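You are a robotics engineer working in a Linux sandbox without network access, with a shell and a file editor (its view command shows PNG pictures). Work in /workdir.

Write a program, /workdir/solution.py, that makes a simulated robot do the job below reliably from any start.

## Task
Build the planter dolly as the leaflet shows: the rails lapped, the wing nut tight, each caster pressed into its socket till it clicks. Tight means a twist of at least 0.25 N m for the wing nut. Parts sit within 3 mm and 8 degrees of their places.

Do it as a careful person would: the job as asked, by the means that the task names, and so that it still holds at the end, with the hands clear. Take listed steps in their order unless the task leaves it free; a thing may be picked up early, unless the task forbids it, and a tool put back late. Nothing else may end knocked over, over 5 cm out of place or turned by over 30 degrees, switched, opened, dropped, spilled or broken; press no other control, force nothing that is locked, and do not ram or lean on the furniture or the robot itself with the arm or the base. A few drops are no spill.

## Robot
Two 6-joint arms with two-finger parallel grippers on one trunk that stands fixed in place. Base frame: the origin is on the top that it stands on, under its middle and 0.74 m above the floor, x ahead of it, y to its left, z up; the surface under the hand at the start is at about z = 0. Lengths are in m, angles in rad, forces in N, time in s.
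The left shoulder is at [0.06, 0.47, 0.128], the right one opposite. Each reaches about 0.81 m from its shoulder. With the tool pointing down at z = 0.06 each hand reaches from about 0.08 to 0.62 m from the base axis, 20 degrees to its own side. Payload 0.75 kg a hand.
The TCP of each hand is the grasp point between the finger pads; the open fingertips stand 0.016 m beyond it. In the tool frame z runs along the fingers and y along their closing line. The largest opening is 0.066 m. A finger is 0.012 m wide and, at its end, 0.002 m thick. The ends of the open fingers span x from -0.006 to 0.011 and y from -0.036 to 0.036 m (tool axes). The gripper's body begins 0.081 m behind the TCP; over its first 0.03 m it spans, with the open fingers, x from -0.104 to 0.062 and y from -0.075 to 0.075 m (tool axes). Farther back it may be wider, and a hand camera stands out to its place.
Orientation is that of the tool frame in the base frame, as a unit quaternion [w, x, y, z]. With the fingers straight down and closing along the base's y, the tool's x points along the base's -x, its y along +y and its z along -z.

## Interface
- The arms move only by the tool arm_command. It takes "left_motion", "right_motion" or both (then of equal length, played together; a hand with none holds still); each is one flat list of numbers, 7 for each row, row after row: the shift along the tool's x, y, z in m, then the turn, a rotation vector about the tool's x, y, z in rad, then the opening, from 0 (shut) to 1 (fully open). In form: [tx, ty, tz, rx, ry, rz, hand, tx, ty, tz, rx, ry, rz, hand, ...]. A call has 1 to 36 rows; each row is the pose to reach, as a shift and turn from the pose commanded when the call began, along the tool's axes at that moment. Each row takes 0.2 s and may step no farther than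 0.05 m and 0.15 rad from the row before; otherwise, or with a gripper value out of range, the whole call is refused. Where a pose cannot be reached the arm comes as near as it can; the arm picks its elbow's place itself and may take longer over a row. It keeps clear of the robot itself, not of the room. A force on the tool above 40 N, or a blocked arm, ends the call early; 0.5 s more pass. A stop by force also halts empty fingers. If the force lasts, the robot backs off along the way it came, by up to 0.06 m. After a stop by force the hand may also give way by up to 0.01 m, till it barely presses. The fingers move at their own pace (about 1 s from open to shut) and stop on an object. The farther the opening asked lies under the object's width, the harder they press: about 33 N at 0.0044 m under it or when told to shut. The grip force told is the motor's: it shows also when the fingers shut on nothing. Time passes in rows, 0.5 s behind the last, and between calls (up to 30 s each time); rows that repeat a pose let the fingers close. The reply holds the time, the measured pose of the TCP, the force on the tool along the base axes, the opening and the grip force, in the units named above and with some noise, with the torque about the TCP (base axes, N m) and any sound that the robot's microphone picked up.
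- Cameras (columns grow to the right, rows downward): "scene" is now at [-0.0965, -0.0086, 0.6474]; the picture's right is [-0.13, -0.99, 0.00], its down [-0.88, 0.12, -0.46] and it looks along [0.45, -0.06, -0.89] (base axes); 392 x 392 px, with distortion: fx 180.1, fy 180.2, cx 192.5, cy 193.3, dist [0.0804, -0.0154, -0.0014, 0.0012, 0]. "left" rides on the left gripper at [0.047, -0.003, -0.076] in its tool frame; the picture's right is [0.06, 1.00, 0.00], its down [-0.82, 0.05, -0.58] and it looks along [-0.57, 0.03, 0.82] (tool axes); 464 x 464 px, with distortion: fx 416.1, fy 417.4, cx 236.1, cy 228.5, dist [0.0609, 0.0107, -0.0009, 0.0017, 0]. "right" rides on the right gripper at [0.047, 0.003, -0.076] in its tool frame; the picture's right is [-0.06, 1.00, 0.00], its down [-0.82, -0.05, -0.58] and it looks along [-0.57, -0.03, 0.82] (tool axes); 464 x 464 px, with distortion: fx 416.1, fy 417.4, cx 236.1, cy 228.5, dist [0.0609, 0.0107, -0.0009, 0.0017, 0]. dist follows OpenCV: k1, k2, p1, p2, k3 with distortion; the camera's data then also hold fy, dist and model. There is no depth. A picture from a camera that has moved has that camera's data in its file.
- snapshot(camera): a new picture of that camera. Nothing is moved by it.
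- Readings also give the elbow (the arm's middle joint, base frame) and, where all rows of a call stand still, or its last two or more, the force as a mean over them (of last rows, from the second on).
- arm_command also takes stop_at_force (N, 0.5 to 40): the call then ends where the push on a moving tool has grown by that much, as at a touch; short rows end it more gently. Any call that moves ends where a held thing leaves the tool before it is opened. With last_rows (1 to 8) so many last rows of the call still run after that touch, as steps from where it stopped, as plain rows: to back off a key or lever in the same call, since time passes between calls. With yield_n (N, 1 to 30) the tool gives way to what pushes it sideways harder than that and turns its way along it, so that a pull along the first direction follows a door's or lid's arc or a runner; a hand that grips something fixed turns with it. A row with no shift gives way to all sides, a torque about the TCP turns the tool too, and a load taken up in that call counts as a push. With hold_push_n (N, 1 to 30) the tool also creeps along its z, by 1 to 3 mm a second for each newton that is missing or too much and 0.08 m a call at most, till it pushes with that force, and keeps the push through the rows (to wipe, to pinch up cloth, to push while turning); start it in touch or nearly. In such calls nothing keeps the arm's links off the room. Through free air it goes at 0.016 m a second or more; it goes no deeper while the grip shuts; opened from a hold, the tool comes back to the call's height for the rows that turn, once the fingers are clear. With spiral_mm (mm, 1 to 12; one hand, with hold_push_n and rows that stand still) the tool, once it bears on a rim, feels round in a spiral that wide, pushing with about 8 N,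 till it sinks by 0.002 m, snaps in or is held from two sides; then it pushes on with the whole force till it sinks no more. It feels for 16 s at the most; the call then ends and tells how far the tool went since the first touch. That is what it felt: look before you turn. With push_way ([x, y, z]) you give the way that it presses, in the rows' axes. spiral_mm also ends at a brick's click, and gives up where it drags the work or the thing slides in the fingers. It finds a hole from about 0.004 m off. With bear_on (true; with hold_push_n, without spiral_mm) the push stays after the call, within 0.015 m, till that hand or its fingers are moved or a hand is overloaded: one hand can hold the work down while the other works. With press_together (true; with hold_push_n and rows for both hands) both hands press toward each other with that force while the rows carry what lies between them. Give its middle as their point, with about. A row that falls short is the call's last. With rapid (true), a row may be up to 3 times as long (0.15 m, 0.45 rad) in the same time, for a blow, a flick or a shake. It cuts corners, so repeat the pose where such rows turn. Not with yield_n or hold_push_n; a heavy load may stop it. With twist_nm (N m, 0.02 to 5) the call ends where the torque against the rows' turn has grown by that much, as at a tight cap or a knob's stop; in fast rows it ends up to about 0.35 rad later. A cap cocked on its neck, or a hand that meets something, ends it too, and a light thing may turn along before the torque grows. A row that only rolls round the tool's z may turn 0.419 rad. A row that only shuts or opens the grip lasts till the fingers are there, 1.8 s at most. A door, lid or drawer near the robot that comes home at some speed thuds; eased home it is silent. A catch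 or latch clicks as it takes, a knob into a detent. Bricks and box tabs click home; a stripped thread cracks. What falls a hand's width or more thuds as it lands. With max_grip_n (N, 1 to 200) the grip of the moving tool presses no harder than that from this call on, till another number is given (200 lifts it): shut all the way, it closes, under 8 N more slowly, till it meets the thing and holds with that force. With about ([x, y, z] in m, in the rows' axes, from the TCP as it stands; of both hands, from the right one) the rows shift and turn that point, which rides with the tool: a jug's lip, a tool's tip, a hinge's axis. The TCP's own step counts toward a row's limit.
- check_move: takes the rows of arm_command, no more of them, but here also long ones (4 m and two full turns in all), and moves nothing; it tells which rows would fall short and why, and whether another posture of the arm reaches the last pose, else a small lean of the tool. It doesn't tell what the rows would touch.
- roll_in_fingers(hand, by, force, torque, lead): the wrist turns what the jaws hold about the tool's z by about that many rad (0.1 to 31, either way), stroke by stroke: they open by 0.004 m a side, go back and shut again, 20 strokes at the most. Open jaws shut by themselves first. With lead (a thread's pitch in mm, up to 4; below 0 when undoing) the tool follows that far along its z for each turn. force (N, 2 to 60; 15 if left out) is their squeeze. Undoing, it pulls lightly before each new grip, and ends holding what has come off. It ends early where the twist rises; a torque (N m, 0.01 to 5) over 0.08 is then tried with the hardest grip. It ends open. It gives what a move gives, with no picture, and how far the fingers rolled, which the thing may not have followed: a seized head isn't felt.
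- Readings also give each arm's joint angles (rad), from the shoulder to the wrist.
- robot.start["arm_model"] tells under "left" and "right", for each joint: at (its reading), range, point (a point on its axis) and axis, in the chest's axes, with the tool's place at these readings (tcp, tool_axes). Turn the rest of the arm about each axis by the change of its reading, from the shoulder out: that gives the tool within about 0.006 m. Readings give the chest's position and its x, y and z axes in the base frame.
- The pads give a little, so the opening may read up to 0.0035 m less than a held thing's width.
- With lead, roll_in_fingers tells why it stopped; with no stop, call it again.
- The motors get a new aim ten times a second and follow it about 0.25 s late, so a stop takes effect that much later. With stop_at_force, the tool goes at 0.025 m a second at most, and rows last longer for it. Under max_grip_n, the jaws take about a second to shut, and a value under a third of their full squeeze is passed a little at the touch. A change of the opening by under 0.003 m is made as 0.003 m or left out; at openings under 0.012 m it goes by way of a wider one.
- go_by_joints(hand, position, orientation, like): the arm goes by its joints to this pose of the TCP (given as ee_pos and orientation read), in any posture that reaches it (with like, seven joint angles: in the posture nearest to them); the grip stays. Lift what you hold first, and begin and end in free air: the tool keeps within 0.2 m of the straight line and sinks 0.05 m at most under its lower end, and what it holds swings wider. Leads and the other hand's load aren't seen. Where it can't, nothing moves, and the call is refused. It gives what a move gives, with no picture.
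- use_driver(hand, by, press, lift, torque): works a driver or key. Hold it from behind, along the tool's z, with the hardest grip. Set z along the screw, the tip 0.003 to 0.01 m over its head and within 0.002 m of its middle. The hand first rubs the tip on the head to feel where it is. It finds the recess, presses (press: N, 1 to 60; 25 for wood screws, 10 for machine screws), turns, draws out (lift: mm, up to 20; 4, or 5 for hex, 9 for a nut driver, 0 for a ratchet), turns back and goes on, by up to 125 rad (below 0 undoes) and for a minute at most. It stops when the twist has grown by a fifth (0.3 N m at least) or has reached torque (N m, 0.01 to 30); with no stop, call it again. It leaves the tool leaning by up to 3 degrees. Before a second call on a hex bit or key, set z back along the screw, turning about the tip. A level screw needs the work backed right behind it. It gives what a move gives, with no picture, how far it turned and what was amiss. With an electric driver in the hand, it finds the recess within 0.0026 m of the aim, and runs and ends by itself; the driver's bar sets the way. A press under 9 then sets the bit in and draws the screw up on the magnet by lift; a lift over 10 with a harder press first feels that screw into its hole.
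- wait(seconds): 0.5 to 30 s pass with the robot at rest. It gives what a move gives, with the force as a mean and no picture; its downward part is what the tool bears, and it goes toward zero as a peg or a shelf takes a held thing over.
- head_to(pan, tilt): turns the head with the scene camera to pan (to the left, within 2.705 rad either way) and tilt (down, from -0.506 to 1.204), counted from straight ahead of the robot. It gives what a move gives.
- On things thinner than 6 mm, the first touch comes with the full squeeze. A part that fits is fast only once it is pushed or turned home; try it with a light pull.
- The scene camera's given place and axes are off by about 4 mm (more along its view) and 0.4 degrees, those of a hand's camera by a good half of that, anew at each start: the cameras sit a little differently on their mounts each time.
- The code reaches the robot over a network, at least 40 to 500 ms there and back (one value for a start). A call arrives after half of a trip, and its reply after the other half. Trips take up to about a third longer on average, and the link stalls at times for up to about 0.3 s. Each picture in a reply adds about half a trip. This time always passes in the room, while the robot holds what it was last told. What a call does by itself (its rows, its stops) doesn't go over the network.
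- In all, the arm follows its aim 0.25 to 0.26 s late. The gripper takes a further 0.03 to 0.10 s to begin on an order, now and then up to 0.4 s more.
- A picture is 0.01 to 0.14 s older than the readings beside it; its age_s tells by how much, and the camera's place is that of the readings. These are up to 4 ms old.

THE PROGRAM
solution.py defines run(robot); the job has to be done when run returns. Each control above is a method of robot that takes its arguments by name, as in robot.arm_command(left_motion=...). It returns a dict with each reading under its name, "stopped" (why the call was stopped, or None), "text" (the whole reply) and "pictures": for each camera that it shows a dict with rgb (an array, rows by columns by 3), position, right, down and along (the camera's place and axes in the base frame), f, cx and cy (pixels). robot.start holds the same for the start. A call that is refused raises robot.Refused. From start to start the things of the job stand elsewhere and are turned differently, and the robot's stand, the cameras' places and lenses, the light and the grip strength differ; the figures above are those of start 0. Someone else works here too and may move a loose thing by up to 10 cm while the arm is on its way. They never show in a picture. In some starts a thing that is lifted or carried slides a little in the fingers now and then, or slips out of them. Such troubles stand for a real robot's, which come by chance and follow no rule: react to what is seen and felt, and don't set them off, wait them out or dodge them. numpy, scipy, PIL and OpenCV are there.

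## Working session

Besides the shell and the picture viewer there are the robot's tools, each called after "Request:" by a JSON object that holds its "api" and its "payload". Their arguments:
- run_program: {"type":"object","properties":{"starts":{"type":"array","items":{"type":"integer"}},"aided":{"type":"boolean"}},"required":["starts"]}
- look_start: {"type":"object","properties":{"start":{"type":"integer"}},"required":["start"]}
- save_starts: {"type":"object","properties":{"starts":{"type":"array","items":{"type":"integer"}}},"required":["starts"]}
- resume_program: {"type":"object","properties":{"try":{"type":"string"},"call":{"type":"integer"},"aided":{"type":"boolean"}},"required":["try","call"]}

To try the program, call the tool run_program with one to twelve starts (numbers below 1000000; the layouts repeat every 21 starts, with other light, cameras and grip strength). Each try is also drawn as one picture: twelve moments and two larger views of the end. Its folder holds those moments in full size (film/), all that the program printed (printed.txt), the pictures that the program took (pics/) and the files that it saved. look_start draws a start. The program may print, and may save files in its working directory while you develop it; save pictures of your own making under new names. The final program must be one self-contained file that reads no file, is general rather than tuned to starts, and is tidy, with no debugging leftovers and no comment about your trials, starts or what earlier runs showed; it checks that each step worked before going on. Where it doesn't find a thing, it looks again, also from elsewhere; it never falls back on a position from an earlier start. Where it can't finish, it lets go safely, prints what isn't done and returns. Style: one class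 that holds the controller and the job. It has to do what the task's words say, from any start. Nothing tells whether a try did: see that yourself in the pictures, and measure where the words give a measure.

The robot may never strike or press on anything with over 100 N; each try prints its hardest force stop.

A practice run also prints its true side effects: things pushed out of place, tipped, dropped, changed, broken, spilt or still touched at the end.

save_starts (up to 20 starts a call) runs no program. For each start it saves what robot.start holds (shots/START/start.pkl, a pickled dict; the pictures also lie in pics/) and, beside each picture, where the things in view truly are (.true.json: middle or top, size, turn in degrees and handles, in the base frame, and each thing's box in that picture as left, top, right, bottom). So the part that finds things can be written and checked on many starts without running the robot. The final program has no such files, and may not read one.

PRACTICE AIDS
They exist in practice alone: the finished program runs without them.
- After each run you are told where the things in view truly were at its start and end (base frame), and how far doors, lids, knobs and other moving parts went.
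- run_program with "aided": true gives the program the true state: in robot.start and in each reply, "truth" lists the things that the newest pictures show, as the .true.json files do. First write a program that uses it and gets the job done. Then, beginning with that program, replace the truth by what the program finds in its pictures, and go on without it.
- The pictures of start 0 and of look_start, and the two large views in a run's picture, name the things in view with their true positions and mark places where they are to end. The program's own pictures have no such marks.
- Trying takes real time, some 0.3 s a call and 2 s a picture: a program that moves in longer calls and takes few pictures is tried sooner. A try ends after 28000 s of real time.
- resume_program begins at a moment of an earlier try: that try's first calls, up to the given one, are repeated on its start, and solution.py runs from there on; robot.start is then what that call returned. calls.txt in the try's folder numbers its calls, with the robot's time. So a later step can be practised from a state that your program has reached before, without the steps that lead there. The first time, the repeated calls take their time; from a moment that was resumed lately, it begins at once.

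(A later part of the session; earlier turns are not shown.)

```bash
cd /workdir; cat src/10_geometry.py src/20_shapes.py src/22_kinds.py
```

```text
"""Builds the planter dolly: laps the rails, tightens the wing nut, sets the sockets, presses in the casters.

The hand cameras survey the table. Specks of the table top that show in several pictures calibrate both
arms, and shape models fitted to the pictures' edges give the parts' poses. Every grasp is planned against
a height map of what was seen, and every step is checked by sight and feel before the next one begins.
"""
import itertools
import math
from types import SimpleNamespace as Record

import cv2
import numpy as np
from scipy.spatial import ConvexHull
from scipy.spatial.transform import Rotation

MM = 0.001
DEG = math.pi / 180
UP = np.array([0.0, 0.0, 1.0])


# ---------------------------------------------------------------- rigid motions

def rx(angle):
    c, s = math.cos(angle), math.sin(angle)
    return np.array([[1, 0, 0], [0, c, -s], [0, s, c]])


def ry(angle):
    c, s = math.cos(angle), math.sin(angle)
    return np.array([[c, 0, s], [0, 1, 0], [-s, 0, c]])


def rz(angle):
    c, s = math.cos(angle), math.sin(angle)
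    return np.array([[c, -s, 0], [s, c, 0], [0, 0, 1]])


def frame(turn=np.eye(3), place=(0, 0, 0)):
    pose = np.eye(4)
    pose[:3, :3], pose[:3, 3] = turn, place
    return pose


def inverse(pose):
    return frame(pose[:3, :3].T, -pose[:3, :3].T @ pose[:3, 3])


def shifted(pose, by):
    return frame(pose[:3, :3], pose[:3, 3] + by)


def apply(pose, points):
    return np.asarray(points) @ pose[:3, :3].T + pose[:3, 3]


def from_twist(twist):
    return frame(cv2.Rodrigues(np.array(twist[3:], float))[0], twist[:3])


def to_twist(pose):
    return np.r_[pose[:3, 3], Rotation.from_matrix(pose[:3, :3]).as_rotvec()]


def unit(vectors):
    return vectors / np.maximum(np.linalg.norm(vectors, axis=-1, keepdims=True), 1e-12)


def wrap(angle, period=2 * math.pi):
    return (angle + period / 2) % period - period / 2


def heading(pose):
    return math.atan2(pose[1, 0], pose[0, 0])


def apart(a, b):
    """Distance and angle between two poses."""
    cosine = (np.trace(a[:3, :3].T @ b[:3, :3]) - 1) / 2
    return np.linalg.norm(a[:3, 3] - b[:3, 3]), math.acos(np.clip(cosine, -1, 1))


# ---------------------------------------------------------------- the arms

HANDS = ('left', 'right')
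SIDE = {'left': 1, 'right': -1}
SHOULDER = {hand: np.array([0.06, 0.47 * SIDE[hand], 0.128]) for hand in HANDS}
READING_SIGN = {'left': np.array([-1, 1, 1, -1, 1, -1]), 'right': np.ones(6)}
UPPER_ARM, FOREARM, WRIST_TO_TCP = np.array([0.05955, 0, 0.3]), 0.3, 0.1997
JOINT_LOW = np.array([-2.6, -1.6, 0.5, -2.0, 0.3, -2.95])
JOINT_HIGH = np.array([2.6, 1.17, 2.85, 2.0, 2.12, 2.95])
JOINT_PLAY = np.array([3.3, 17, 7.5, 3.2, 4.5, 3.2]) / 1000
TOOL_DOWN = np.diag([-1.0, 1.0, -1.0])


def arm_chain(hand, q):
    """The tool's pose, and a point on and the direction of each joint's axis."""
    base = rz(q[0])
    upper = base @ ry(q[1])
    fore = upper @ ry(q[2])
    rolled = fore @ rz(q[3])
    tool = rolled @ ry(q[4]) @ rz(q[5])
    elbow = SHOULDER[hand] + upper @ UPPER_ARM
    wrist = elbow + fore[:, 2] * FOREARM
    points = np.array([SHOULDER[hand], SHOULDER[hand], elbow, wrist, wrist, wrist])
    axes = np.array([UP, base[:, 1], base[:, 1], fore[:, 2], rolled[:, 1], tool[:, 2]])
    return frame(tool, wrist + tool[:, 2] * WRIST_TO_TCP), points, axes


def forward(hand, q):
    return arm_chain(hand, q)[0]


def backward(hand, pose):
    """The elbow-up joint angles that give this tool pose; None if it is out of reach."""
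    x, y, z = pose[:3, 3] - pose[:3, 2] * WRIST_TO_TCP - SHOULDER[hand]
    out, upper, kink = math.hypot(x, y), math.hypot(*UPPER_ARM), math.atan2(UPPER_ARM[0], UPPER_ARM[2])
    cosine = (out * out + z * z - upper * upper - FOREARM ** 2) / (2 * upper * FOREARM)
    if abs(cosine) >= 1:
        return None
    bend = math.acos(cosine)
    pan = math.atan2(y, x)
    lift = math.atan2(out, z) - math.atan2(FOREARM * math.sin(bend), upper + FOREARM * cosine) - kink
    wrist = (rz(pan) @ ry(lift + bend + kink)).T @ pose[:3, :3]
    return np.array([pan, lift, bend + kink, math.atan2(wrist[1, 2], wrist[0, 2]),
                     math.acos(np.clip(wrist[2, 2], -1, 1)), math.atan2(wrist[2, 1], -wrist[2, 0])])


def nearby_joints(hand, q, pose):
    """The joint angles that give a pose very near to that of q."""
    tool, points, axes = arm_chain(hand, q)
    slope = np.c_[np.cross(axes, tool[:3, 3] - points), axes].T
    miss = np.r_[pose[:3, 3] - tool[:3, 3], to_twist(pose @ inverse(tool))[3:]]
    return q + np.linalg.lstsq(slope, miss, rcond=1e-3)[0]


def sag(hand, q):
    """How far each soft joint's command has to lie beyond its angle to carry the arm's weight."""
    tool, points, axes = arm_chain(hand, q)
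    tool_lever = np.cross(axes, tool[:3, 3] - points)[:, 2]
    wrist_lever = np.cross(axes, points[4] - points)[:, 2]
    return tool_lever * [0, 0.02, 0.012, 0.037, 0.015, 0] + wrist_lever * [0, 0.018, 0.008, 0, 0, 0]


def opening_for(width):
    return float(np.interp(width / MM, [0, 10, 20, 32.8, 50, 66], [0, 0.15, 0.3, 0.5, 0.75, 1]))


# ---------------------------------------------------------------- shapes (drawn in mm, kept in m)

def solid(corners):
    corners = np.asarray(corners, float) * MM
    middle = (corners.max(0) + corners.min(0)) / 2
    hull = ConvexHull(corners)
    return Record(corners=corners[hull.vertices], faces=corners[hull.simplices], middle=middle,
                  planes=np.unique(np.round(hull.equations, 6), axis=0),
                  radius=np.linalg.norm(corners - middle, axis=1).max())


def skin(solids, spacing):
    """Points spread over the faces of convex solids."""
    points = []
    for face in np.concatenate([s.faces for s in solids]):
        n = math.ceil(np.linalg.norm(face - np.roll(face, 1, 0), axis=1).max() / spacing)
        shares = [(i, j, n - i - j) for i in range(n + 1) for j in range(n + 1 - i)]
        points.append(np.array(shares) @ face / n)
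    points = np.concatenate([s.corners for s in solids] + points)
    return points[np.unique(np.round(points / spacing * 1.5), axis=0, return_index=True)[1]]


def lathe(profile, at=(0, 0, 0), axes=(0, 1, 2), sides=32, creases=True, cuts=()):
    """A turned piece. profile: (radius, height) up its outside; cuts: where a new convex part begins."""
    def point(radius, height, angle):
        return np.array([radius * math.cos(angle), radius * math.sin(angle), height])[list(axes)]

    step = 2 * math.pi / sides
    slopes = np.diff(np.array(profile, float), axis=0)
    normals = unit(np.c_[slopes[:, 1], -slopes[:, 0]])
    edges = []
    for angle, (k, corner) in itertools.product(np.arange(sides) * step, enumerate(profile[:-1])):
        start = point(*corner, angle) + at
        if k > 0 and corner[0] > 0:
            edges.append((start, point(*corner, angle + step) + at, point(*normals[k - 1], angle + step / 2),
                          point(*normals[k], angle + step / 2), creases and normals[k - 1] @ normals[k] < 0.9))
        if normals[k][0] > 0.1:
            edges.append((start, point(*profile[k + 1], angle) + at, point(*normals[k], angle - step / 2),
                          point(*normals[k], angle + step / 2), False))
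    return edges, [[point(*corner, n * step) + at for corner in profile[i:j] for n in range(sides)]
                   for i, j in itertools.pairwise([0, *cuts, len(profile)])]


def prism(outline, y0, y1, convex_parts=None):
    """An outline of (x, z) corners, anticlockwise, pulled from y0 to y1."""
    sides = np.roll(outline, -1, 0) - np.array(outline, float)
    normals = unit(np.c_[sides[:, 1], np.zeros(len(sides)), -sides[:, 0]])
    edges = []
    for k, ((x, z), (dx, dz)) in enumerate(zip(outline, sides)):
        edges += [((x, y0, z), (x + dx, y0, z + dz), normals[k], (0, -1, 0), True),
                  ((x, y1, z), (x + dx, y1, z + dz), normals[k], (0, 1, 0), True),
                  ((x, y0, z), (x, y1, z), normals[k - 1], normals[k], normals[k - 1] @ normals[k] < 0.5)]
    return edges, [[(x, y, z) for x, z in part for y in (y0, y1)] for part in convex_parts or [outline]]


def rim(centre, radius, normal=(0, 0, 1)):
    """A circle drawn on a face: the mouth of a hole or the edge of a hub."""
    across = np.array([1.0, 0, 0]), np.cross(normal, [1.0, 0, 0])
    points = [centre + radius * (math.cos(a) * across[0] + math.sin(a) * across[1])
              for a in np.linspace(0, 2 * math.pi, 25)]
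    return [(a, b, normal, normal, True) for a, b in itertools.pairwise(points)], []


def box(x0, x1, z0, z1):
    return [(x0, z0), (x1, z0), (x1, z1), (x0, z1)]


def shape(*pieces):
    edges = [edge for piece in pieces for edge in piece[0]]
    start, end, left, right, crease = (np.array(column, float) for column in zip(*edges))
    solids = [solid(corners) for piece in pieces for corners in piece[1]]
    corners = np.concatenate([s.corners for s in solids])
    middle = (corners.max(0) + corners.min(0)) / 2
    return Record(start=start * MM, end=end * MM, left=left, right=right, crease=crease, solids=solids,
                  corners=corners, middle=middle, radius=np.linalg.norm(corners - middle, axis=1).max(),
                  skin=skin(solids, 7 * MM))


def rail(with_bolt):
    notch = [(-150, 0), (150, 0), (150, 26), (23.1, 26), (23.1, 13), (-23.1, 13), (-23.1, 26), (-150, 26)]
    ends = [box(-150, -23.1, 0, 26), box(23.1, 150, 0, 26)]
    holes = [rim((x, 0, 26), 7.75) for x in (-125, 125)]
    if with_bolt:
        bolt = lathe([(4, 13), (4, 38.8), (2.8, 40), (0, 40)], sides=20, creases=False)
        return prism(notch, -22.5, 22.5, ends + [box(-150, 150, 0, 13)]), bolt, *holes
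    flipped = [(x, 26 - z) for x, z in notch[::-1]]
    return prism(flipped, -22.5, 22.5, ends + [box(-150, 150, 13, 26)]), rim((0, 0, 26), 4.35), *holes


def crosswise(piece):
    edges, solids = piece
    turn = rz(90 * DEG).T
    return [(*(np.array(edge[:4]) @ turn), edge[4]) for edge in edges], [np.array(corners) @ turn for corners in solids]


def socket_shape():
    body = lathe([(0, 0), (6.4, 0), (7.4, 1), (7.4, 19), (12, 19), (12, 31), (0, 31)], cuts=(4,))
    return shape(body, rim((0, 0, 31), 5.7))


def nut_shape():
    wing = [(7, 3.1), (14.1, 5.9), (20.2, 14.7), (20.5, 17), (18.7, 21.5), (16.2, 22.9), (11.2, 21.7), (7, 13.7)]
    return shape(lathe([(0, 0), (8.7, 0), (8.7, 12.6), (0, 12.6)]), prism(wing, -1.75, 1.75),
                 prism([(-x, z) for x, z in wing[::-1]], -1.75, 1.75),
                 rim((0, 0, 12.6), 4), rim((0, 0, 0), 4.8, (0, 0, -1)))


def caster_shape():
    """The origin is under the collar, the stem points down, and the wheel's axle runs along y."""
    stem = [(0, -25.4), (3.3, -25.4), (3.3, 0), (8.55, 0), (8.55, 4.05), (13, 4.05), (13, 9.45), (0, 9.45)]
    fork = [(-11.8, 9.45), (13.9, 9.45)] + [(12.5 + 6.5 * math.cos(a * DEG), 35.5 + 6.5 * math.sin(a * DEG))
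                                            for a in (-10, 25, 60, 95, 130, 155)]
    tyre = [(0, -9.6), (20, -9.6), (23, -6.6), (23, 6.6), (20, 9.6), (0, 9.6)]
    return shape(lathe(stem, sides=24, cuts=(3, 5)), prism(fork, 10.8, 12.3), prism(fork, -12.3, -10.8),
                 lathe(tyre, (12.5, 0, 35.5), (1, 2, 0), creases=False),
                 *[rim((12.5, 9.6 * side, 35.5), 15.35, (0, side, 0)) for side in (-1, 1)])


def block_shape(length, width, height, holes, radius):
    return shape(prism(box(-length / 2, length / 2, 0, height), -width / 2, width / 2),
                 *[rim((x, 0, height), radius) for x in holes])


def finger_solid(side, width):
    """One finger in the tool frame, with the jaws this far apart."""
    sections = [(16, -0.5, 10, 0, 2), (-36, -24, 27, 4, 25), (-48, -25, 26, 5, 28), (-70, -19, 21, 6, 28)]
    return solid([(x, side * (y + width / MM / 2), z) for z, x0, x1, y0, y1 in sections
                  for x in (x0, x1) for y in (y0, y1)])


def gripper_body():
    """Slide, camera, motor, bracket and wrist in the tool frame, each with some room to spare."""
    bracket = [(-108, -86), (-127, -119), (-78, -146), (-50, -110)]
    parts = [(box(-26, 26, -103, -66), 82), (box(36, 70, -98, -66), 16), (box(-48, 18, -141, -91), 36),
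             (bracket, 32), (box(-46, 46, -240, -129), 46)]
    return [solid([(x, y, z) for x, z in outline for y in (-half, half)]) for outline, half in parts]


# ---------------------------------------------------------------- the things on the table

def rest(tip=0, height=0, period=360):
    """A way to lie on a level top: tipped about x, raised, and looking the same again after a turn of period."""
    return Record(pose=frame(rx(tip * DEG), (0, 0, height * MM)), period=period * DEG)


def kind(name, model, colour=None, count=0, rests=(rest(period=180),), hue=0):
    return Record(name=name, shape=model, colour=colour, count=count, rests=rests, hue=hue)


TABLE, GREY, WOOD, ORANGE = range(4)
RAIL_TOP, HOLE_SPAN, BOLT_TOP = 26 * MM, 125 * MM, 40 * MM
SOCKET_NECK, SOCKET_HEIGHT, STEM_LENGTH = 19 * MM, 31 * MM, 25.4 * MM

BOLT_RAIL = kind('bolt rail', shape(*rail(with_bolt=True)), WOOD, 1, hue=1)
CROSS_RAIL = kind('cross rail', shape(*rail(with_bolt=False)), WOOD, 1, hue=-1)
FRAME = kind('lapped rails', shape(*rail(with_bolt=True), *map(crosswise, rail(with_bolt=False))), WOOD, 1)
SOCKET_BLOCK = kind('socket block', block_shape(199, 44, 26, (-75, -25, 25, 75), 7.75), WOOD, 1)
CASTER_BLOCK = kind('caster block', block_shape(141, 70, 36, (-49, 49), 4.3), WOOD, 2)
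SOCKET = kind('socket', socket_shape(), ORANGE, 4, (rest(period=0), rest(90, 12), rest(180, 31, 0)))
NUT = kind('wing nut', nut_shape(), GREY, 1, (rest(90, 8.7), rest(period=180), rest(180, 22.9, 180)))
CASTER = kind('caster', caster_shape(), GREY, 4, (rest(90, 12.8), rest(-90, 12.8)))
LEAFLET = kind('leaflet', shape(prism([(0, 0), (193, 0), (165, 265), (150, 265)], -210, 210)), GREY, 1, (rest(),))
KINDS = LEAFLET, BOLT_RAIL, CROSS_RAIL, CASTER_BLOCK, SOCKET_BLOCK, SOCKET, CASTER, NUT
MAST = kind('camera mast', shape(lathe([(0, 0), (65, 0), (65, 30), (40, 30), (40, 700), (0, 700)], sides=12, cuts=(3,))))
ARM_BASE = kind('arm base', shape(lathe([(0, 0), (114, 0), (114, 25), (75, 25), (75, 170), (0, 170)], sides=12, cuts=(3,))))
UNSEEN = kind('unseen things', shape(prism([(-200, 0), (850, 0), (850, 350), (620, 350), (500, 80), (-200, 80)], -900, 900,
                                           [box(-200, 850, 0, 80), [(500, 80), (850, 80), (850, 350), (620, 350)]])))


def thing(of_kind, pose):
    """seat: its pose on the dolly's frame once it is built in."""
    return Record(kind=of_kind, pose=pose, seat=None)


def middle_of(item):
    return apply(item.pose, item.kind.shape.middle)


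# ---------------------------------------------------------------- height maps

MAP_ORIGIN, MAP_CELL, MAP_SIZE = np.array([-0.2, -0.9]), 2 * MM, (525, 900)


def cell_of(points):
    cells = np.rint((points[..., :2] - MAP_ORIGIN) / MAP_CELL).astype(int)
    return cells[..., 0].clip(0, MAP_SIZE[0] - 1), cells[..., 1].clip(0, MAP_SIZE[1] - 1)


def height_map(things):
    """The height of the highest thing over each cell of the table."""
    heights = np.zeros(MAP_SIZE, np.float32)
    for item in things:
        for part in item.kind.shape.solids:
            corners = apply(item.pose, part.corners)
            (x0, x1), (y0, y1) = cell_of(np.array([corners.min(0), corners.max(0)]))
            places = np.dstack(np.mgrid[x0:x1 + 1, y0:y1 + 1]) * MAP_CELL + MAP_ORIGIN
            normals = part.planes[:, :3] @ item.pose[:3, :3].T
            room = normals @ item.pose[:3, 3] - part.planes[:, 3] + 0.7 * MM * np.hypot(*normals[:, :2].T)
            level = (room - places @ normals[:, :2].T) / np.where(np.abs(normals[:, 2]) < 1e-6, 1e-6, normals[:, 2])
            roofs = normals[:, 2] > -1e-6
            top, bottom = level[..., roofs].min(2), level[..., ~roofs].max(2)
            patch = heights[x0:x1 + 1, y0:y1 + 1]
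            np.maximum(patch, np.where(top > bottom, top, 0), out=patch)
    return heights


def widened(heights, margin):
    return cv2.dilate(heights, disc(round(margin / MAP_CELL)))


def headroom(heights, points):
    """How far the lowest of these points stays over what is under it."""
    return (points[..., 2] - heights[cell_of(points)]).min(-1)
```

```bash
cd /workdir; cat src/30_vision.py src/32_specks.py
```

```text
# ---------------------------------------------------------------- pictures

def undistorted(picture):
    """A picture as a pinhole camera would see it, with its colour gradients."""
    height, width = picture['rgb'].shape[:2]
    f, cx, cy = picture['f'], picture['cx'], picture['cy']
    lens = np.array([[f, 0, cx], [0, picture.get('fy', f), cy], [0, 0, 1]])
    pinhole = np.array([[f, 0, cx], [0, f, cy], [0, 0, 1]])
    xs, ys = cv2.initUndistortRectifyMap(lens, np.array(picture.get('dist', [0] * 5), float), None, pinhole,
                                         (width, height), cv2.CV_32FC1)
    rgb = cv2.remap(picture['rgb'], xs, ys, cv2.INTER_CUBIC, borderMode=cv2.BORDER_REPLICATE)
    red, green, blue = cv2.split(cv2.GaussianBlur(np.sqrt(rgb.astype(np.float32) + 8) * 16, (0, 0), 0.7))
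    colour = np.dstack([(red + green + blue) * 0.233, (red - blue) * 1.3, (green - (red + blue) / 2) * 1.3])
    left, _, right = np.linalg.svd(np.array([picture['right'], picture['down'], picture['along']]).T)
    return Record(rgb=rgb, f=f, centre=np.array([cx, cy]), pinhole=pinhole,
                  pose=frame(left @ right, picture['position']),
                  free=(xs > 1) & (ys > 1) & (xs < width - 2) & (ys < height - 2),
                  gx=cv2.Sobel(colour, cv2.CV_32F, 1, 0, scale=1 / 8),
                  gy=cv2.Sobel(colour, cv2.CV_32F, 0, 1, scale=1 / 8))


def project(view, points):
    """Pixels of points given in the camera's frame."""
    return points[..., :2] / np.maximum(points[..., 2:], 0.01) * view.f + view.centre


def rays(view, pixels):
    return np.c_[(pixels - view.centre) / view.f, np.ones(len(pixels))]


def onto_table(camera, directions, height=0.0):
    directions = directions @ camera[:3, :3].T
    return camera[:3, 3] + directions * (height - camera[2, 3]) / np.minimum(directions[:, 2:], -1e-3)


def in_picture(view, points):
    """Which of these points, given in the camera's frame, fall on the picture's free part."""
    columns, rows = np.rint(project(view, points)).astype(int).T
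    height, width = view.free.shape
    inside = (points[:, 2] > 0.02) & (columns >= 0) & (rows >= 0) & (columns < width) & (rows < height)
    inside[inside] = view.free[rows[inside], columns[inside]]
    return inside


def silhouette(view, solids, pose):
    """The pixels that these solids cover; pose is in the camera's frame."""
    mask = np.zeros(view.free.shape, np.uint8)
    for part in solids:
        corners = apply(pose, part.corners)
        if corners[:, 2].max() > 0.01:
            outline = cv2.convexHull(project(view, corners).clip(-2e4, 2e4).astype(np.float32))
            cv2.fillConvexPoly(mask, np.rint(outline).astype(np.int32), 1)
    return mask


def disc(radius):
    return cv2.getStructuringElement(cv2.MORPH_ELLIPSE, (2 * radius + 1, 2 * radius + 1))


# ---------------------------------------------------------------- fitting shapes to edges

def hidden(solids, eye, points):
    """Which points the solids hide from the eye."""
    covered = np.zeros(len(points), bool)
    sight = points - eye
    length = np.einsum('ij,ij->i', sight, sight)
    for part in solids:
        nearest = eye + sight * np.clip(sight @ (part.middle - eye) / length, 0, 1)[:, None]
        close = np.flatnonzero(~covered & (np.linalg.norm(nearest - part.middle, axis=1) < part.radius))
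        if len(close):
            room = -0.12 * MM - (part.planes[:, :3] @ eye + part.planes[:, 3])
            rate = sight[close] @ part.planes[:, :3].T
            rate[np.abs(rate) < 1e-12] = 1e-12
            crossing = room / rate
            enters, leaves = np.where(rate < 0, crossing, 0).max(1), np.where(rate > 0, crossing, 1).min(1)
            covered[close] = enters.clip(0) < leaves.clip(None, 1)
    return covered


def edge_samples(model, pose, view, others=(), spacing=5.0):
    """Points along the edges that this view shows of a shape: place, pixel, normal in the picture, weight."""
    seen = inverse(view.pose) @ pose
    eye = inverse(seen)[:3, 3]
    left, right = (np.einsum('ij,ij->i', n, eye - model.start) > 0 for n in (model.left, model.right))
    weight = np.where(left != right, 1.0, left * model.crease)
    start, end, weight = model.start[weight > 0], model.end[weight > 0], weight[weight > 0]
    steps = np.linalg.norm(project(view, apply(seen, start)) - project(view, apply(seen, end)), axis=1) / spacing
    count = np.ceil(steps).clip(1, 150).astype(int)
    edge = np.repeat(np.arange(len(count)), count)
    share = (np.arange(len(edge)) - (np.cumsum(count) - count)[edge] + 0.5) / count[edge]
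    points = start[edge] + (end - start)[edge] * share[:, None]
    keep = in_picture(view, apply(seen, points))
    keep[keep] = ~hidden(model.solids, eye, points[keep])
    for other in others:
        into = inverse(other.pose) @ pose
        keep[keep] = ~hidden(other.kind.shape.solids, apply(into, eye), apply(into, points[keep]))
    places = apply(seen, points[keep])
    along = (end - start)[edge[keep]] @ seen[:3, :3].T
    tangent = unit(along[:, :2] * places[:, 2:] - places[:, :2] * along[:, 2:])
    return Record(places=places, pixels=project(view, places), normals=np.c_[-tangent[:, 1], tangent[:, 0]],
                  weights=(weight * np.minimum(steps / count, 1))[edge[keep]])


def nearest_edges(view, samples, reach):
    """For each sample: how many pixels along its normal the likeliest edge lies, and how clear it is."""
    steps = np.arange(-reach - 1, reach + 2)
    grid = (samples.pixels[:, None] + samples.normals[:, None] * steps[:, None]).astype(np.float32)
    gx, gy = (cv2.remap(g, grid, None, cv2.INTER_LINEAR) for g in (view.gx, view.gy))
    across = ((gx * samples.normals[:, 0, None, None] + gy * samples.normals[:, 1, None, None]) ** 2).sum(2)
    strength = np.sqrt(across) * (across / ((gx * gx + gy * gy).sum(2) + 1e-3)) ** 2
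    middle = strength[:, 1:-1]
    peaks = (middle >= strength[:, :-2]) & (middle > strength[:, 2:]) & (middle > 1.2)
    merit = peaks * middle / (middle + 5) * np.exp(-0.5 * (steps[1:-1] / (0.7 * reach)) ** 2)
    best, each = merit.argmax(1), np.arange(len(merit))
    before, top, after = (strength[each, best + k] for k in range(3))
    between = np.clip(0.5 * (before - after) / np.minimum(before - 2 * top + after, -1e-6), -0.5, 0.5)
    return steps[best + 1] + between, np.where(merit[each, best] > 0, top / (top + 5), 0)


def fit(model, pose, views, axes, spread, others=(), reaches=(10, 7, 5, 4, 3, 2, 2)):
    """Moves a shape onto the edges in these views. spread: how far it may shift and turn about the given axes.

    Returns its pose, the share of its outline that lies on edges (score) and that outline's length (seen).
    """
    local, prior, twist = inverse(axes) @ pose, np.diag(1 / np.square(spread)), np.zeros(6)
    for reach in reaches:
        rows = []
        for view in views:
            samples = edge_samples(model, pose, view, others)
            if len(samples.weights):
                into = inverse(axes) @ view.pose
                pull = np.c_[samples.normals * view.f, -(samples.normals * (samples.pixels - view.centre)).sum(1)]
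                pull = pull / samples.places[:, 2:] @ into[:3, :3].T
                lever = apply(into, samples.places) - twist[:3]
                rows.append(np.c_[pull, np.cross(lever, pull), samples.weights,
                                  np.transpose(nearest_edges(view, samples, reach))])
        if sum(map(len, rows)) < 8:
            return Record(pose=pose, score=0.0, seen=0.0)
        rows = np.concatenate(rows)
        slope, (weight, offset, clarity), step = rows[:, :6], rows[:, 6:].T, np.zeros(6)
        for _ in range(4):
            trust = weight * clarity / (1 + ((offset - slope @ step) / (0.25 * reach)) ** 2) ** 2 / (0.4 * reach) ** 2
            step = np.linalg.solve(slope.T @ (slope * trust[:, None]) + prior,
                                   slope.T @ (trust * offset) - prior @ twist)
        twist += step
        pose = axes @ from_twist(twist) @ local
    on_edge = weight * clarity * np.exp(-0.5 * (offset - slope @ step) ** 2)
    return Record(pose=pose, score=on_edge.sum() / weight.sum(), seen=weight.sum())


# ---------------------------------------------------------------- calibrating on the table's specks

# An arm's correction: its six joint offsets, the twist of its camera's mount, the twist of its base.
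CORRECTION_SPREAD = np.array([15, 10, 10, 45, 30, 55, 2, 2, 3, 4, 4, 4, 5, 5, 2, 6, 6, 0.1]) / 1000


def tint(view):
    """How much warmer than the blue table top each pixel is, as log(red / blue) and log(red / green)."""
    red, green, blue = cv2.split(np.log(cv2.GaussianBlur(view.rgb.astype(np.float32), (0, 0), 0.8) + 8))
    warmth, redness = red - blue, red - green
    table = view.free & (np.abs(warmth - np.percentile(warmth[view.free], 20)) < 0.1)
    return warmth - np.median(warmth[table]), redness - np.median(redness[table])


def table_to_picture(view, origin, cell, height=0.0):
    """The homography from a grid on a level plane (rows along x, columns along y) into the picture."""
    grid = np.array([[0, cell, origin[0]], [cell, 0, origin[1]], [0, 0, height], [0, 0, 1]])
    return view.pinhole @ inverse(view.pose)[:3] @ grid


def find_specks(view, size=520, half=18):
    """The clearest light specks on the table: the ray to each, and the pattern round it seen from above."""
    warmth = tint(view)[0]
    bare = cv2.medianBlur((warmth < 0.13).astype(np.uint8), 11) & view.free & (warmth < 0.5)
    origin = onto_table(view.pose, np.array([[0.0, 0.0, 1.0]]))[0, :2] - size * MM / 2
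    homography = table_to_picture(view, origin, MM)
    flat, bare = (cv2.warpPerspective(np.float32(layer), homography, (size, size),
                                      flags=cv2.INTER_LINEAR | cv2.WARP_INVERSE_MAP)
                  for layer in (warmth, cv2.erode(bare.astype(np.uint8), disc(4))))
    fine, coarse = (cv2.GaussianBlur(flat * bare, (0, 0), s) / (cv2.GaussianBlur(bare, (0, 0), s) + 1e-3)
                    for s in (1.3, 7))
    pattern = (fine - coarse) * bare
    peaks = (pattern >= cv2.dilate(pattern, disc(4))) & (cv2.erode(bare, disc(4)) > 0.99)
    rows, columns = np.nonzero(peaks[half:-half, half:-half])
    best = np.argsort(-pattern[rows + half, columns + half])[:120]
    offsets = np.arange(-half, half + 1, 2)
    window = np.exp(-0.5 * (offsets[:, None] ** 2 + offsets ** 2) / (0.6 * half) ** 2)
    pattern = np.tanh(pattern / 0.04)
    patches = [(pattern[r:r + 2 * half + 1:2, c:c + 2 * half + 1:2] * window).ravel()
               for r, c in zip(rows[best], columns[best])]
    pixels = np.c_[columns[best] + half, rows[best] + half, np.ones(len(best))] @ homography.T
    return Record(rays=rays(view, pixels[:, :2] / pixels[:, 2:]),
                  patterns=unit(np.reshape(patches, (len(best), window.size))))


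def base_error(hand, correction):
    return frame(place=SHOULDER[hand]) @ from_twist(correction[12:]) @ frame(place=-SHOULDER[hand])


def camera_pose(view, correction):
    """Where a hand camera truly was."""
    tool = base_error(view.hand, correction) @ forward(view.hand, view.q + correction[:6])
    return tool @ view.mount @ from_twist(correction[6:12])


def matching_specks(views, reach, likeness):
    """The specks that two views share: (first view, second view, rays in the first, rays in the second)."""
    places = [onto_table(view.pose, view.specks.rays)[:, :2] for view in views]
    matches = []
    for (i, first), (j, second) in itertools.combinations(enumerate(views), 2):
        near = np.linalg.norm(places[i][:, None] - places[j], axis=2) < reach
        alike = first.specks.patterns @ second.specks.patterns.T * near
        if alike.size:
            a, b = np.nonzero((alike > likeness) & (alike >= alike.max(0)) & (alike >= alike.max(1)[:, None]))
            if len(a) >= 4:
                matches.append((i, j, first.specks.rays[a], second.specks.rays[b]))
    return matches


def adjusted(views, matches, corrections, scales):
    """The corrections of both arms that bring matching specks together, and what is left between them."""
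    def misses(values):
        cameras = [camera_pose(view, values.reshape(2, -1)[HANDS.index(view.hand)]) for view in views]
        return np.concatenate([(onto_table(cameras[i], a) - onto_table(cameras[j], b))[:, :2]
                               / (cameras[i][2, 3] + cameras[j][2, 3]) * 0.7 for i, j, a, b in matches])

    values = np.concatenate([corrections[hand] for hand in HANDS])
    prior = np.diag(1 / np.tile(CORRECTION_SPREAD, 2) ** 2)
    for scale in scales:
        miss = misses(values)
        slope = np.array([(misses(values + step) - miss).ravel() for step in np.eye(len(values)) * 1e-5]).T / 1e-5
        trust = np.repeat(1 / (1 + (miss ** 2).sum(1) / scale ** 2) ** 2, 2) / scale ** 2
        values -= np.linalg.solve(slope.T @ (slope * trust[:, None]) + prior,
                                  slope.T @ (trust * miss.ravel()) + prior @ values)
    return dict(zip(HANDS, values.reshape(2, -1))), np.linalg.norm(misses(values), axis=1)
```

```bash
cd /workdir; cat src/34_search.py src/40_helpers.py src/42_grasps.py src/50_motion.py
```

```text
# ---------------------------------------------------------------- finding things

WORK_AREA = np.array([[-0.04, -0.76], [0.76, 0.76]])
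FLAT_SPREAD, FREE_SPREAD = (0.01, 0.01, 0.0006, 0.003, 0.003, 0.2), (0.008, 0.008, 0.008, 0.25, 0.25, 0.2)


def classify(view):
    """Adds to the view which pixels may show the table, grey parts, wood or an orange socket."""
    warmth, redness = tint(view)
    brightest = view.rgb.max(2)
    glare = brightest > 245
    orange = (warmth > np.where(glare, 0.75, 0.85)) & (redness > np.where(glare, 0.33, 0.47))
    wood = (warmth > np.where(glare, 0.18, 0.4)) & ((warmth < 1.1) | (redness < np.where(glare, 0.45, 0.62)))
    view.colours = {TABLE: warmth < 0.13, GREY: (warmth >= 0.13) & (warmth < 0.42), WOOD: wood, ORANGE: orange}
    view.hue = redness - 0.45 * warmth


def outline_in(view, item):
    return silhouette(view, item.kind.shape.solids, inverse(view.pose) @ item.pose)


def unexplained(view, things):
    """The weight of each pixel as a sign of something new: none where a known thing accounts for it."""
    weight = view.free.astype(np.float32)
    for item in things:
        covers = cv2.dilate(outline_in(view, item), disc(2)) > 0
        if item.kind.colour is None or item.kind is LEAFLET:
            weight[covers] = 0
        else:
            weight[covers & view.colours[item.kind.colour]] = -0.3
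    return np.where(view.free, weight, 0)


def overhead(views, weights, colour, height, area, cell):
    """Seen from above at this height: +1 where the views agree on the colour, -1 where none shows it."""
    size = np.ceil((area[1] - area[0]) / cell).astype(int)
    total = np.zeros((*size, 2), np.float32)
    for view, weight in zip(views, weights):
        layers = np.dstack([np.where(view.colours[colour], weight, -np.abs(weight)), np.abs(weight)])
        total += cv2.warpPerspective(layers, table_to_picture(view, area[0], cell, height), size[::-1],
                                     flags=cv2.INTER_LINEAR | cv2.WARP_INVERSE_MAP)
    return total[..., 0] / np.maximum(total[..., 1], 0.8)


def table_area(views):
    """The part of the work area that the table top covers."""
    bare = overhead(views, [np.float32(view.free) for view in views], TABLE, 0, WORK_AREA, 4 * MM) > 0.5
    columns = np.flatnonzero(bare.mean(0) > 0.15)[[0, -1]]
    return np.c_[WORK_AREA[:, 0], WORK_AREA[0, 1] + columns * 4 * MM]


def footprint(model, pose, cell, half):
    """A shape seen from above, in a square of cells round the origin."""
    mask = np.zeros((2 * half + 1, 2 * half + 1), np.uint8)
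    for part in model.solids:
        corners = (apply(pose, part.corners)[:, 1::-1] / cell + half) * 16
        cv2.fillConvexPoly(mask, cv2.convexHull(np.rint(corners).astype(np.int32)), 1, shift=4)
    return mask


def proposals(of_kind, views, weights, area, floor, count):
    """The poses, resting at the height floor, at which a kind's footprint best matches its colour."""
    model = of_kind.shape
    cell = max(1.5 * MM, model.radius / 38)
    half = math.ceil(model.radius / cell) + 4
    found = []
    for way in of_kind.rests:
        middle = apply(way.pose, model.middle)
        level = 0 if of_kind is LEAFLET else middle[2] * (1 if of_kind.colour == GREY else 1.5)
        signs = overhead(views, weights, of_kind.colour, floor + level, area, cell)
        if signs.max() < 0.3:
            continue
        yaws = np.linspace(0, way.period, max(1, round(way.period * model.radius / cell / 3)), endpoint=False)
        poses = [frame(rz(yaw)) @ shifted(way.pose, -middle * [1, 1, 0]) for yaw in yaws]
        best, choice = np.full(signs.shape, -1, np.float32), np.zeros(signs.shape, int)
        for k, pose in enumerate(poses):
            inner = footprint(model, pose, cell, half)
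            border = cv2.dilate(inner, disc(4)) - cv2.dilate(inner, disc(1))
            stamp = inner / inner.sum() - 0.35 * border / border.sum()
            match = cv2.filter2D(signs, -1, stamp, borderType=cv2.BORDER_CONSTANT)
            choice[match > best] = k
            best = np.maximum(best, match)
        for row, column in zip(*np.nonzero((best >= cv2.dilate(best, disc(3))) & (best > 0.3))):
            place = np.r_[area[0] + cell * np.array([row, column]), floor]
            found.append((best[row, column], shifted(poses[choice[row, column]], place)))
    return sorted(found, key=lambda pair: -pair[0])[:count]


def facing(views, item):
    """The views that show a good part of this thing, best first."""
    points = apply(item.pose, item.kind.shape.skin[::7])
    shares = [in_picture(view, apply(inverse(view.pose), points)).mean() for view in views]
    merit = [share / np.linalg.norm(view.pose[:3, 3] - middle_of(item)) for share, view in zip(shares, views)]
    return [views[k] for k in np.argsort(merit)[::-1] if shares[k] > 0.35 * max(shares) and shares[k] > 0.05]


def neighbours(item, things, reach=0.06):
    return [other for other in things if other is not item and np.linalg.norm(middle_of(other) - middle_of(item))
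            < other.kind.shape.radius + item.kind.shape.radius + reach]


def colour_match(item, views, weights):
    """The share of a thing's outline that has its colour in these views, and how well its hue suits it."""
    right = wrong = hue = 0
    for view, weight in zip(views, weights):
        inside = cv2.erode(outline_in(view, item), disc(1)) > 0
        hits = inside & view.colours[item.kind.colour] & (weight > 0)
        right, hue = right + hits.sum(), hue + view.hue[hits].sum()
        wrong += np.abs(weight[inside & ~hits]).sum()
    return right / (right + wrong + 20), item.kind.hue * hue / (right + 1)


def examined(item, views, things, weights):
    """Fits a proposed thing to the views and returns how well it is borne out by edges and colour."""
    chosen = facing(views, item)[:4]
    others = neighbours(item, things)
    flat = fit(item.kind.shape, item.pose, chosen, frame(place=middle_of(item)), FLAT_SPREAD, others)
    item.pose, score = flat.pose, flat.score
    if len(chosen) > 1 and item.kind is not LEAFLET:
        free = fit(item.kind.shape, item.pose, chosen, frame(place=middle_of(item)), FREE_SPREAD, others)
        if free.score > score + 0.08 and apply(free.pose, item.kind.shape.corners)[:, 2].min() > -2 * MM:
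            item.pose, score = free.pose, free.score - 0.04
    share, hue = colour_match(item, chosen, [w for view in chosen for v, w in zip(views, weights) if v is view])
    item.score, item.share = score, share
    return score * min(1.0, share / 0.7) ** 2 + hue


def discover(of_kind, wanted, views, things, area):
    """Looks in the views for up to so many things of one kind beside the known ones."""
    weights = [unexplained(view, things) for view in views]
    floors = [(area, 0.0)]
    if of_kind.colour != WOOD and of_kind is not LEAFLET:
        for item in things:
            corners = apply(item.pose, item.kind.shape.corners)
            span = np.array([corners.min(0)[:2] - 0.04, corners.max(0)[:2] + 0.04])
            if item.kind.colour == WOOD and (span[0] < area[1]).all() and (span[1] > area[0]).all():
                floors.append((span, item.pose[2, 3] + (36 if item.kind is CASTER_BLOCK else 26) * MM))
    places = sorted((pair for span, floor in floors for pair in proposals(of_kind, views, weights, span, floor, 12)),
                    key=lambda pair: -pair[0])
    tried = [thing(of_kind, pose) for _, pose in places[:3 * wanted + 3]]
    merits = [examined(item, views, things, weights) for item in tried]
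    found = []
    for k in np.argsort(merits)[::-1]:
        gaps = [np.linalg.norm(middle_of(tried[k]) - middle_of(other)) for other in found]
        print(of_kind.name, (middle_of(tried[k])*1000).round(), tried[k].pose[2,:3].round(2), 'match %.2f merit %.2f score %.2f share %.2f'%(places[k][0],merits[k],tried[k].score,tried[k].share)) if DEBUG else 0
        if merits[k] > 0.25 and len(found) < wanted and min(gaps, default=1) > 0.75 * of_kind.shape.radius:
            found.append(tried[k])
    return found


DEBUG=0
# ---------------------------------------------------------------- the gripper's room

GRIPPER_BODY = gripper_body()
BODY_POINTS = skin(GRIPPER_BODY, 20 * MM)
SHUT_FINGER_POINTS = skin([finger_solid(1, 0)], 6 * MM)
BALL = solid(40 * unit(np.array([d for d in itertools.product((-1, 0, 1), repeat=3) if any(d)], float)) * 1.4)


def gripper_points(width):
    finger = SHUT_FINGER_POINTS + [0, width / 2, 0]
    return np.r_[finger, finger * [1, -1, 1], BODY_POINTS]


def row_count(hand, start, end, stride):
    """How many rows a move between two sets of joint angles takes."""
    poses = [forward(hand, q) for q in np.linspace(start, end, 7)]
    distance, angle = np.max([apart(a, b) for a, b in itertools.pairwise(poses)], axis=0) * 6
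    return max(1, math.ceil(max(distance / stride, angle / 0.135)))


# ---------------------------------------------------------------- grasps

FINGERTIP = 16 * MM


def pinches(point, across, width, angles, reaches, pad=4, cost=0.0):
    """Tool poses in a part's frame that pinch it at a point (mm), closing along the axis across (0: x, 1: y).

    angles: how far the tool leans, about that axis, from pointing down the part's z; reaches: how far the
    fingertips go past the point; pad: where the point lies along the tool's x.
    """
    grasps = []
    for angle, flip, reach in itertools.product(angles, (0, math.pi), reaches):
        turn = rz(90 * DEG * (across - 1)) @ ry(angle * DEG) @ TOOL_DOWN @ rz(flip)
        spot = np.array([pad * MM, 0, FINGERTIP - reach * MM])
        grasps.append(Record(pose=frame(turn, np.array(point) * MM - turn @ spot), spot=spot, width=width * MM,
                             cost=cost + 0.1 * (max(reaches) - reach)))
    return grasps


def rail_grasps(places):
    """Across the rail; a grasp costs more the farther off the middle it is, or if the camera faces away from it."""
    grasps = []
    for x in places:
        for side in {np.sign(x), -np.sign(x)}:
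            for grasp in pinches((side * x, 0, 13), 1, 45, range(-30, 31, 10), (9,), cost=abs(x) / 50):
                grasp.cost += 3.0 * (side * x * grasp.pose[0, 0] < 0)
                grasps.append(grasp)
    return grasps


ALL_ROUND = range(-180, 180, 10)
TIPPED = [sign * angle for sign in (1, -1) for angle in (0, 20, 35, 40, 45, 50, 55, 60, 75, 90, 105, 120, 135, 160)]
GRASPS = {
    BOLT_RAIL.name: rail_grasps((34, 50, 70)),
    CROSS_RAIL.name: rail_grasps((42, 55, 75)),
    SOCKET.name: pinches((0, 0, 26), 0, 24, ALL_ROUND, (4.5,)),
    NUT.name: pinches((0, 0, 16.3), 0, 41, TIPPED, (6, 4)),
    CASTER.name: pinches((12.5, 0, 35.5), 0, 46, TIPPED, (9, 7)),
}
NUT_TURNING = pinches((0, 0, 8), 1, 17.4, (0,), (5,), pad=0)
CASTER_PRESSING = pinches((1, 0, 19), 1, 24.6, (0,), (7,), pad=2)


def spun(pose, count=24):
    """A pose turned in even steps about its own z."""
    return [pose @ frame(rz(k * 2 * math.pi / count)) for k in range(count)]


def same_looking(item):
    """The poses in which a part would look as it does now."""
    return spun(item.pose) if item.kind is SOCKET else [item.pose]


def strain(q):
    """How awkward a posture is: it grows near the joints' limits."""
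    return 2 * np.exp(-np.minimum(q - JOINT_LOW, JOINT_HIGH - q) / 0.15).sum()


JAW_GAP, BACK_OFF, HOVER = 7 * MM, 55 * MM, 45 * MM
SITE_MARGIN, LAYOVER_COST = 12 * MM, 3.0
LAPPED = frame(rz(90 * DEG))


class DollyBuilder:
    """The robot's controller, its picture of the table, and the job."""

    def __init__(self, robot):
        self.robot = robot
        self.arms = {hand: Record(play=np.zeros(6), opening=1.0, correction=np.zeros(18), base=np.eye(4),
                                  held=None, grasp=None, grip=None) for hand in HANDS}
        self.read(robot.start)
        for hand, arm in self.arms.items():
            arm.mount = inverse(forward(hand, arm.q)) @ undistorted(robot.start['pictures'][hand]).pose
        self.robot_parts = [thing(MAST, np.eye(4))]
        self.robot_parts += [thing(ARM_BASE, frame(place=SHOULDER[hand] * [1, 1, 0])) for hand in HANDS]
        self.things = [thing(UNSEEN, np.eye(4))]
        self.area = WORK_AREA
        self.site = None

    # ------------------------------------------------------------ moving

    def read(self, reply):
        self.reply = reply
        for hand, arm in self.arms.items():
            q = np.delete(reply[f'{hand}_joint angles'], 2) * READING_SIGN[hand]
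            arm.q = nearby_joints(hand, q, frame(forward(hand, q)[:3, :3], reply[f'{hand}_ee_pos']))
            arm.width = reply[f'{hand}_width']
        return reply

    def tool(self, hand, q=None):
        """The tool's true pose, now or at these joint readings."""
        arm = self.arms[hand]
        return arm.base @ forward(hand, (arm.q if q is None else q) + arm.correction[:6])

    def joints(self, hand, pose, spare=0.0):
        """The joint readings at which the tool truly has this pose; None if that is out of range."""
        arm = self.arms[hand]
        q = backward(hand, inverse(arm.base) @ pose)
        if q is None:
            return None
        q -= arm.correction[:6]
        return q if (q > JOINT_LOW + spare).all() and (q < JOINT_HIGH - spare).all() else None

    def send(self, hand, poses, **options):
        """Plays rows that are given as poses in the frame of the commanded tool."""
        arm = self.arms[hand]
        rows = [float(value) for pose in poses for value in (*to_twist(pose), arm.opening)]
        return self.read(self.robot.arm_command(**{f'{hand}_motion': rows}, **options))

    def follow(self, hand, path, stride=0.035, slack=1.0, **options):
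        """Moves through joint waypoints, leading each joint by its sag and its friction. False if it was stopped."""
        arm = self.arms[hand]
        q, command = arm.q, arm.q + sag(hand, arm.q) + arm.play
        origin, steps, play = command, [], arm.play
        for goal in path:
            ahead = np.where(np.abs(goal - q) > 0.001, JOINT_PLAY * np.sign(goal - q), play if steps else 0)
            ahead = play + (ahead - play) * slack
            start, end = q + sag(hand, q) + ahead, goal + sag(hand, goal) + ahead
            if np.abs(start - command).max() > 0.004:
                steps.append((start, q))
            count = row_count(hand, start, end, stride)
            steps += [(start + (end - start) * k / count, q + (goal - q) * k / count) for k in range(1, count + 1)]
            q, command, play = goal, end, ahead
        for first in range(0, len(steps), 36):
            chunk, into = steps[first:first + 36], inverse(forward(hand, origin))
            before = steps[max(first + len(chunk) - 3, 0)][1] if len(steps) > 3 else arm.q
            self.send(hand, [into @ forward(hand, row) for row, _ in chunk], **options)
            origin = chunk[-1][0]
            if self.reply['stopped']:
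                arm.play = np.zeros(6)
                return False
        moved = np.abs(arm.q - before) > 0.0015
        arm.play = np.where(moved & ((arm.q - before) * (q - before) > 0), JOINT_PLAY * np.sign(q - before),
                            np.clip(origin - arm.q - sag(hand, arm.q), -JOINT_PLAY, JOINT_PLAY))
        return True

    def line(self, hand, start, end, step=0.012):
        """Joint waypoints along a straight line between two tool poses; None if it leaves the arm's range."""
        twist = to_twist(inverse(start) @ end)
        count = math.ceil(max(np.linalg.norm(twist[:3]) / step, np.linalg.norm(twist[3:]) / 0.1, 1))
        path = [self.joints(hand, start @ from_twist(twist * k / count), -0.04) for k in range(1, count + 1)]
        return None if any(q is None for q in path) else path

    def glide(self, hand, pose, **options):
        path = self.line(hand, self.tool(hand), pose)
        if path is None:
            raise RuntimeError(f'the {hand} arm cannot move straight there')
        return self.follow(hand, path, **options)

    def settle(self, hand, pose, tolerance=0.6 * MM, tries=4):
        """Takes out what is left between the tool and this pose."""
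        for _ in range(tries):
            miss = self.tool(hand)[:3, 3] - pose[:3, 3]
            if np.linalg.norm(miss * [1, 1, 0.5]) < tolerance:
                break
            self.glide(hand, pose, slack=0.85)

    def set_opening(self, hand, opening, **options):
        self.arms[hand].opening = opening
        return self.send(hand, [np.eye(4)], **options)

    def terrain(self, without=()):
        return height_map([item for item in self.things + self.robot_parts
                           if not any(item is other for other in [*without, *(a.held for a in self.arms.values())])])

    def moving_points(self, hand):
        """Points on the gripper and on what it holds, in the tool frame."""
        arm = self.arms[hand]
        points = gripper_points(arm.width)
        return np.r_[points, apply(arm.grip, arm.held.kind.shape.skin)] if arm.held else points

    def raised(self, hand, q, level, points):
        """Waypoints that lift the tool till its lowest point is at this level, drawing it in where the reach ends."""
        pose = self.tool(hand, q)
        rise = level - apply(pose, points)[:, 2].min()
        if rise < 3 * MM:
            return [q]
        inward = unit((SHOULDER[hand] - pose[:3, 3]) * [1, 1, 0])
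        for pull in (0, 0.1, 0.25, 0.5, -0.25):
            path = self.line(hand, pose, shifted(pose, rise * (UP + pull * inward)), 0.03)
            if path:
                return [q, *path]
        return None

    def route(self, hand, goal, heights):
        """The lowest way to these joint angles that stays well clear of everything; None if there is none."""
        points, wide = self.moving_points(hand), widened(heights, 14 * MM)
        for level in (0.05, 0.08, 0.12, 0.16, 0.22):
            up, down = (self.raised(hand, q, level, points) for q in (self.arms[hand].q, goal))
            if up and down:
                count = 2 * row_count(hand, up[-1], down[-1], 0.03)
                across = np.linspace(up[-1], down[-1], count + 1)
                if all(headroom(wide, apply(self.tool(hand, q), points)) > 14 * MM for q in across):
                    return up[1:] + down[::-1]
        return None

    def travel(self, hand, goal):
        """Brings the arm to these joint angles through free air, with the other arm out of the way."""
        for other in HANDS:
            if other != hand and self.tool(other)[1, 3] * SIDE[other] < 0.5:
                self.park(other)
        self.go(hand, goal)

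    def go(self, hand, goal):
        heights = self.terrain()
        path = self.route(hand, goal, heights)
        if path is None:
            middle = self.joints(hand, frame(TOOL_DOWN, (0.28, 0.25 * SIDE[hand], 0.22)))
            detour = self.route(hand, middle, heights)
            path = detour and self.follow(hand, detour) and self.route(hand, goal, heights)
        if not path:
            raise RuntimeError(f'no free way for the {hand} arm')
        if not self.follow(hand, path):
            raise RuntimeError(f'the {hand} arm was stopped: {self.reply["stopped"]}')

    def park(self, hand):
        self.go(hand, self.joints(hand, frame(rz(0.6 * SIDE[hand]) @ TOOL_DOWN, (0.28, 0.62 * SIDE[hand], 0.24))))
```

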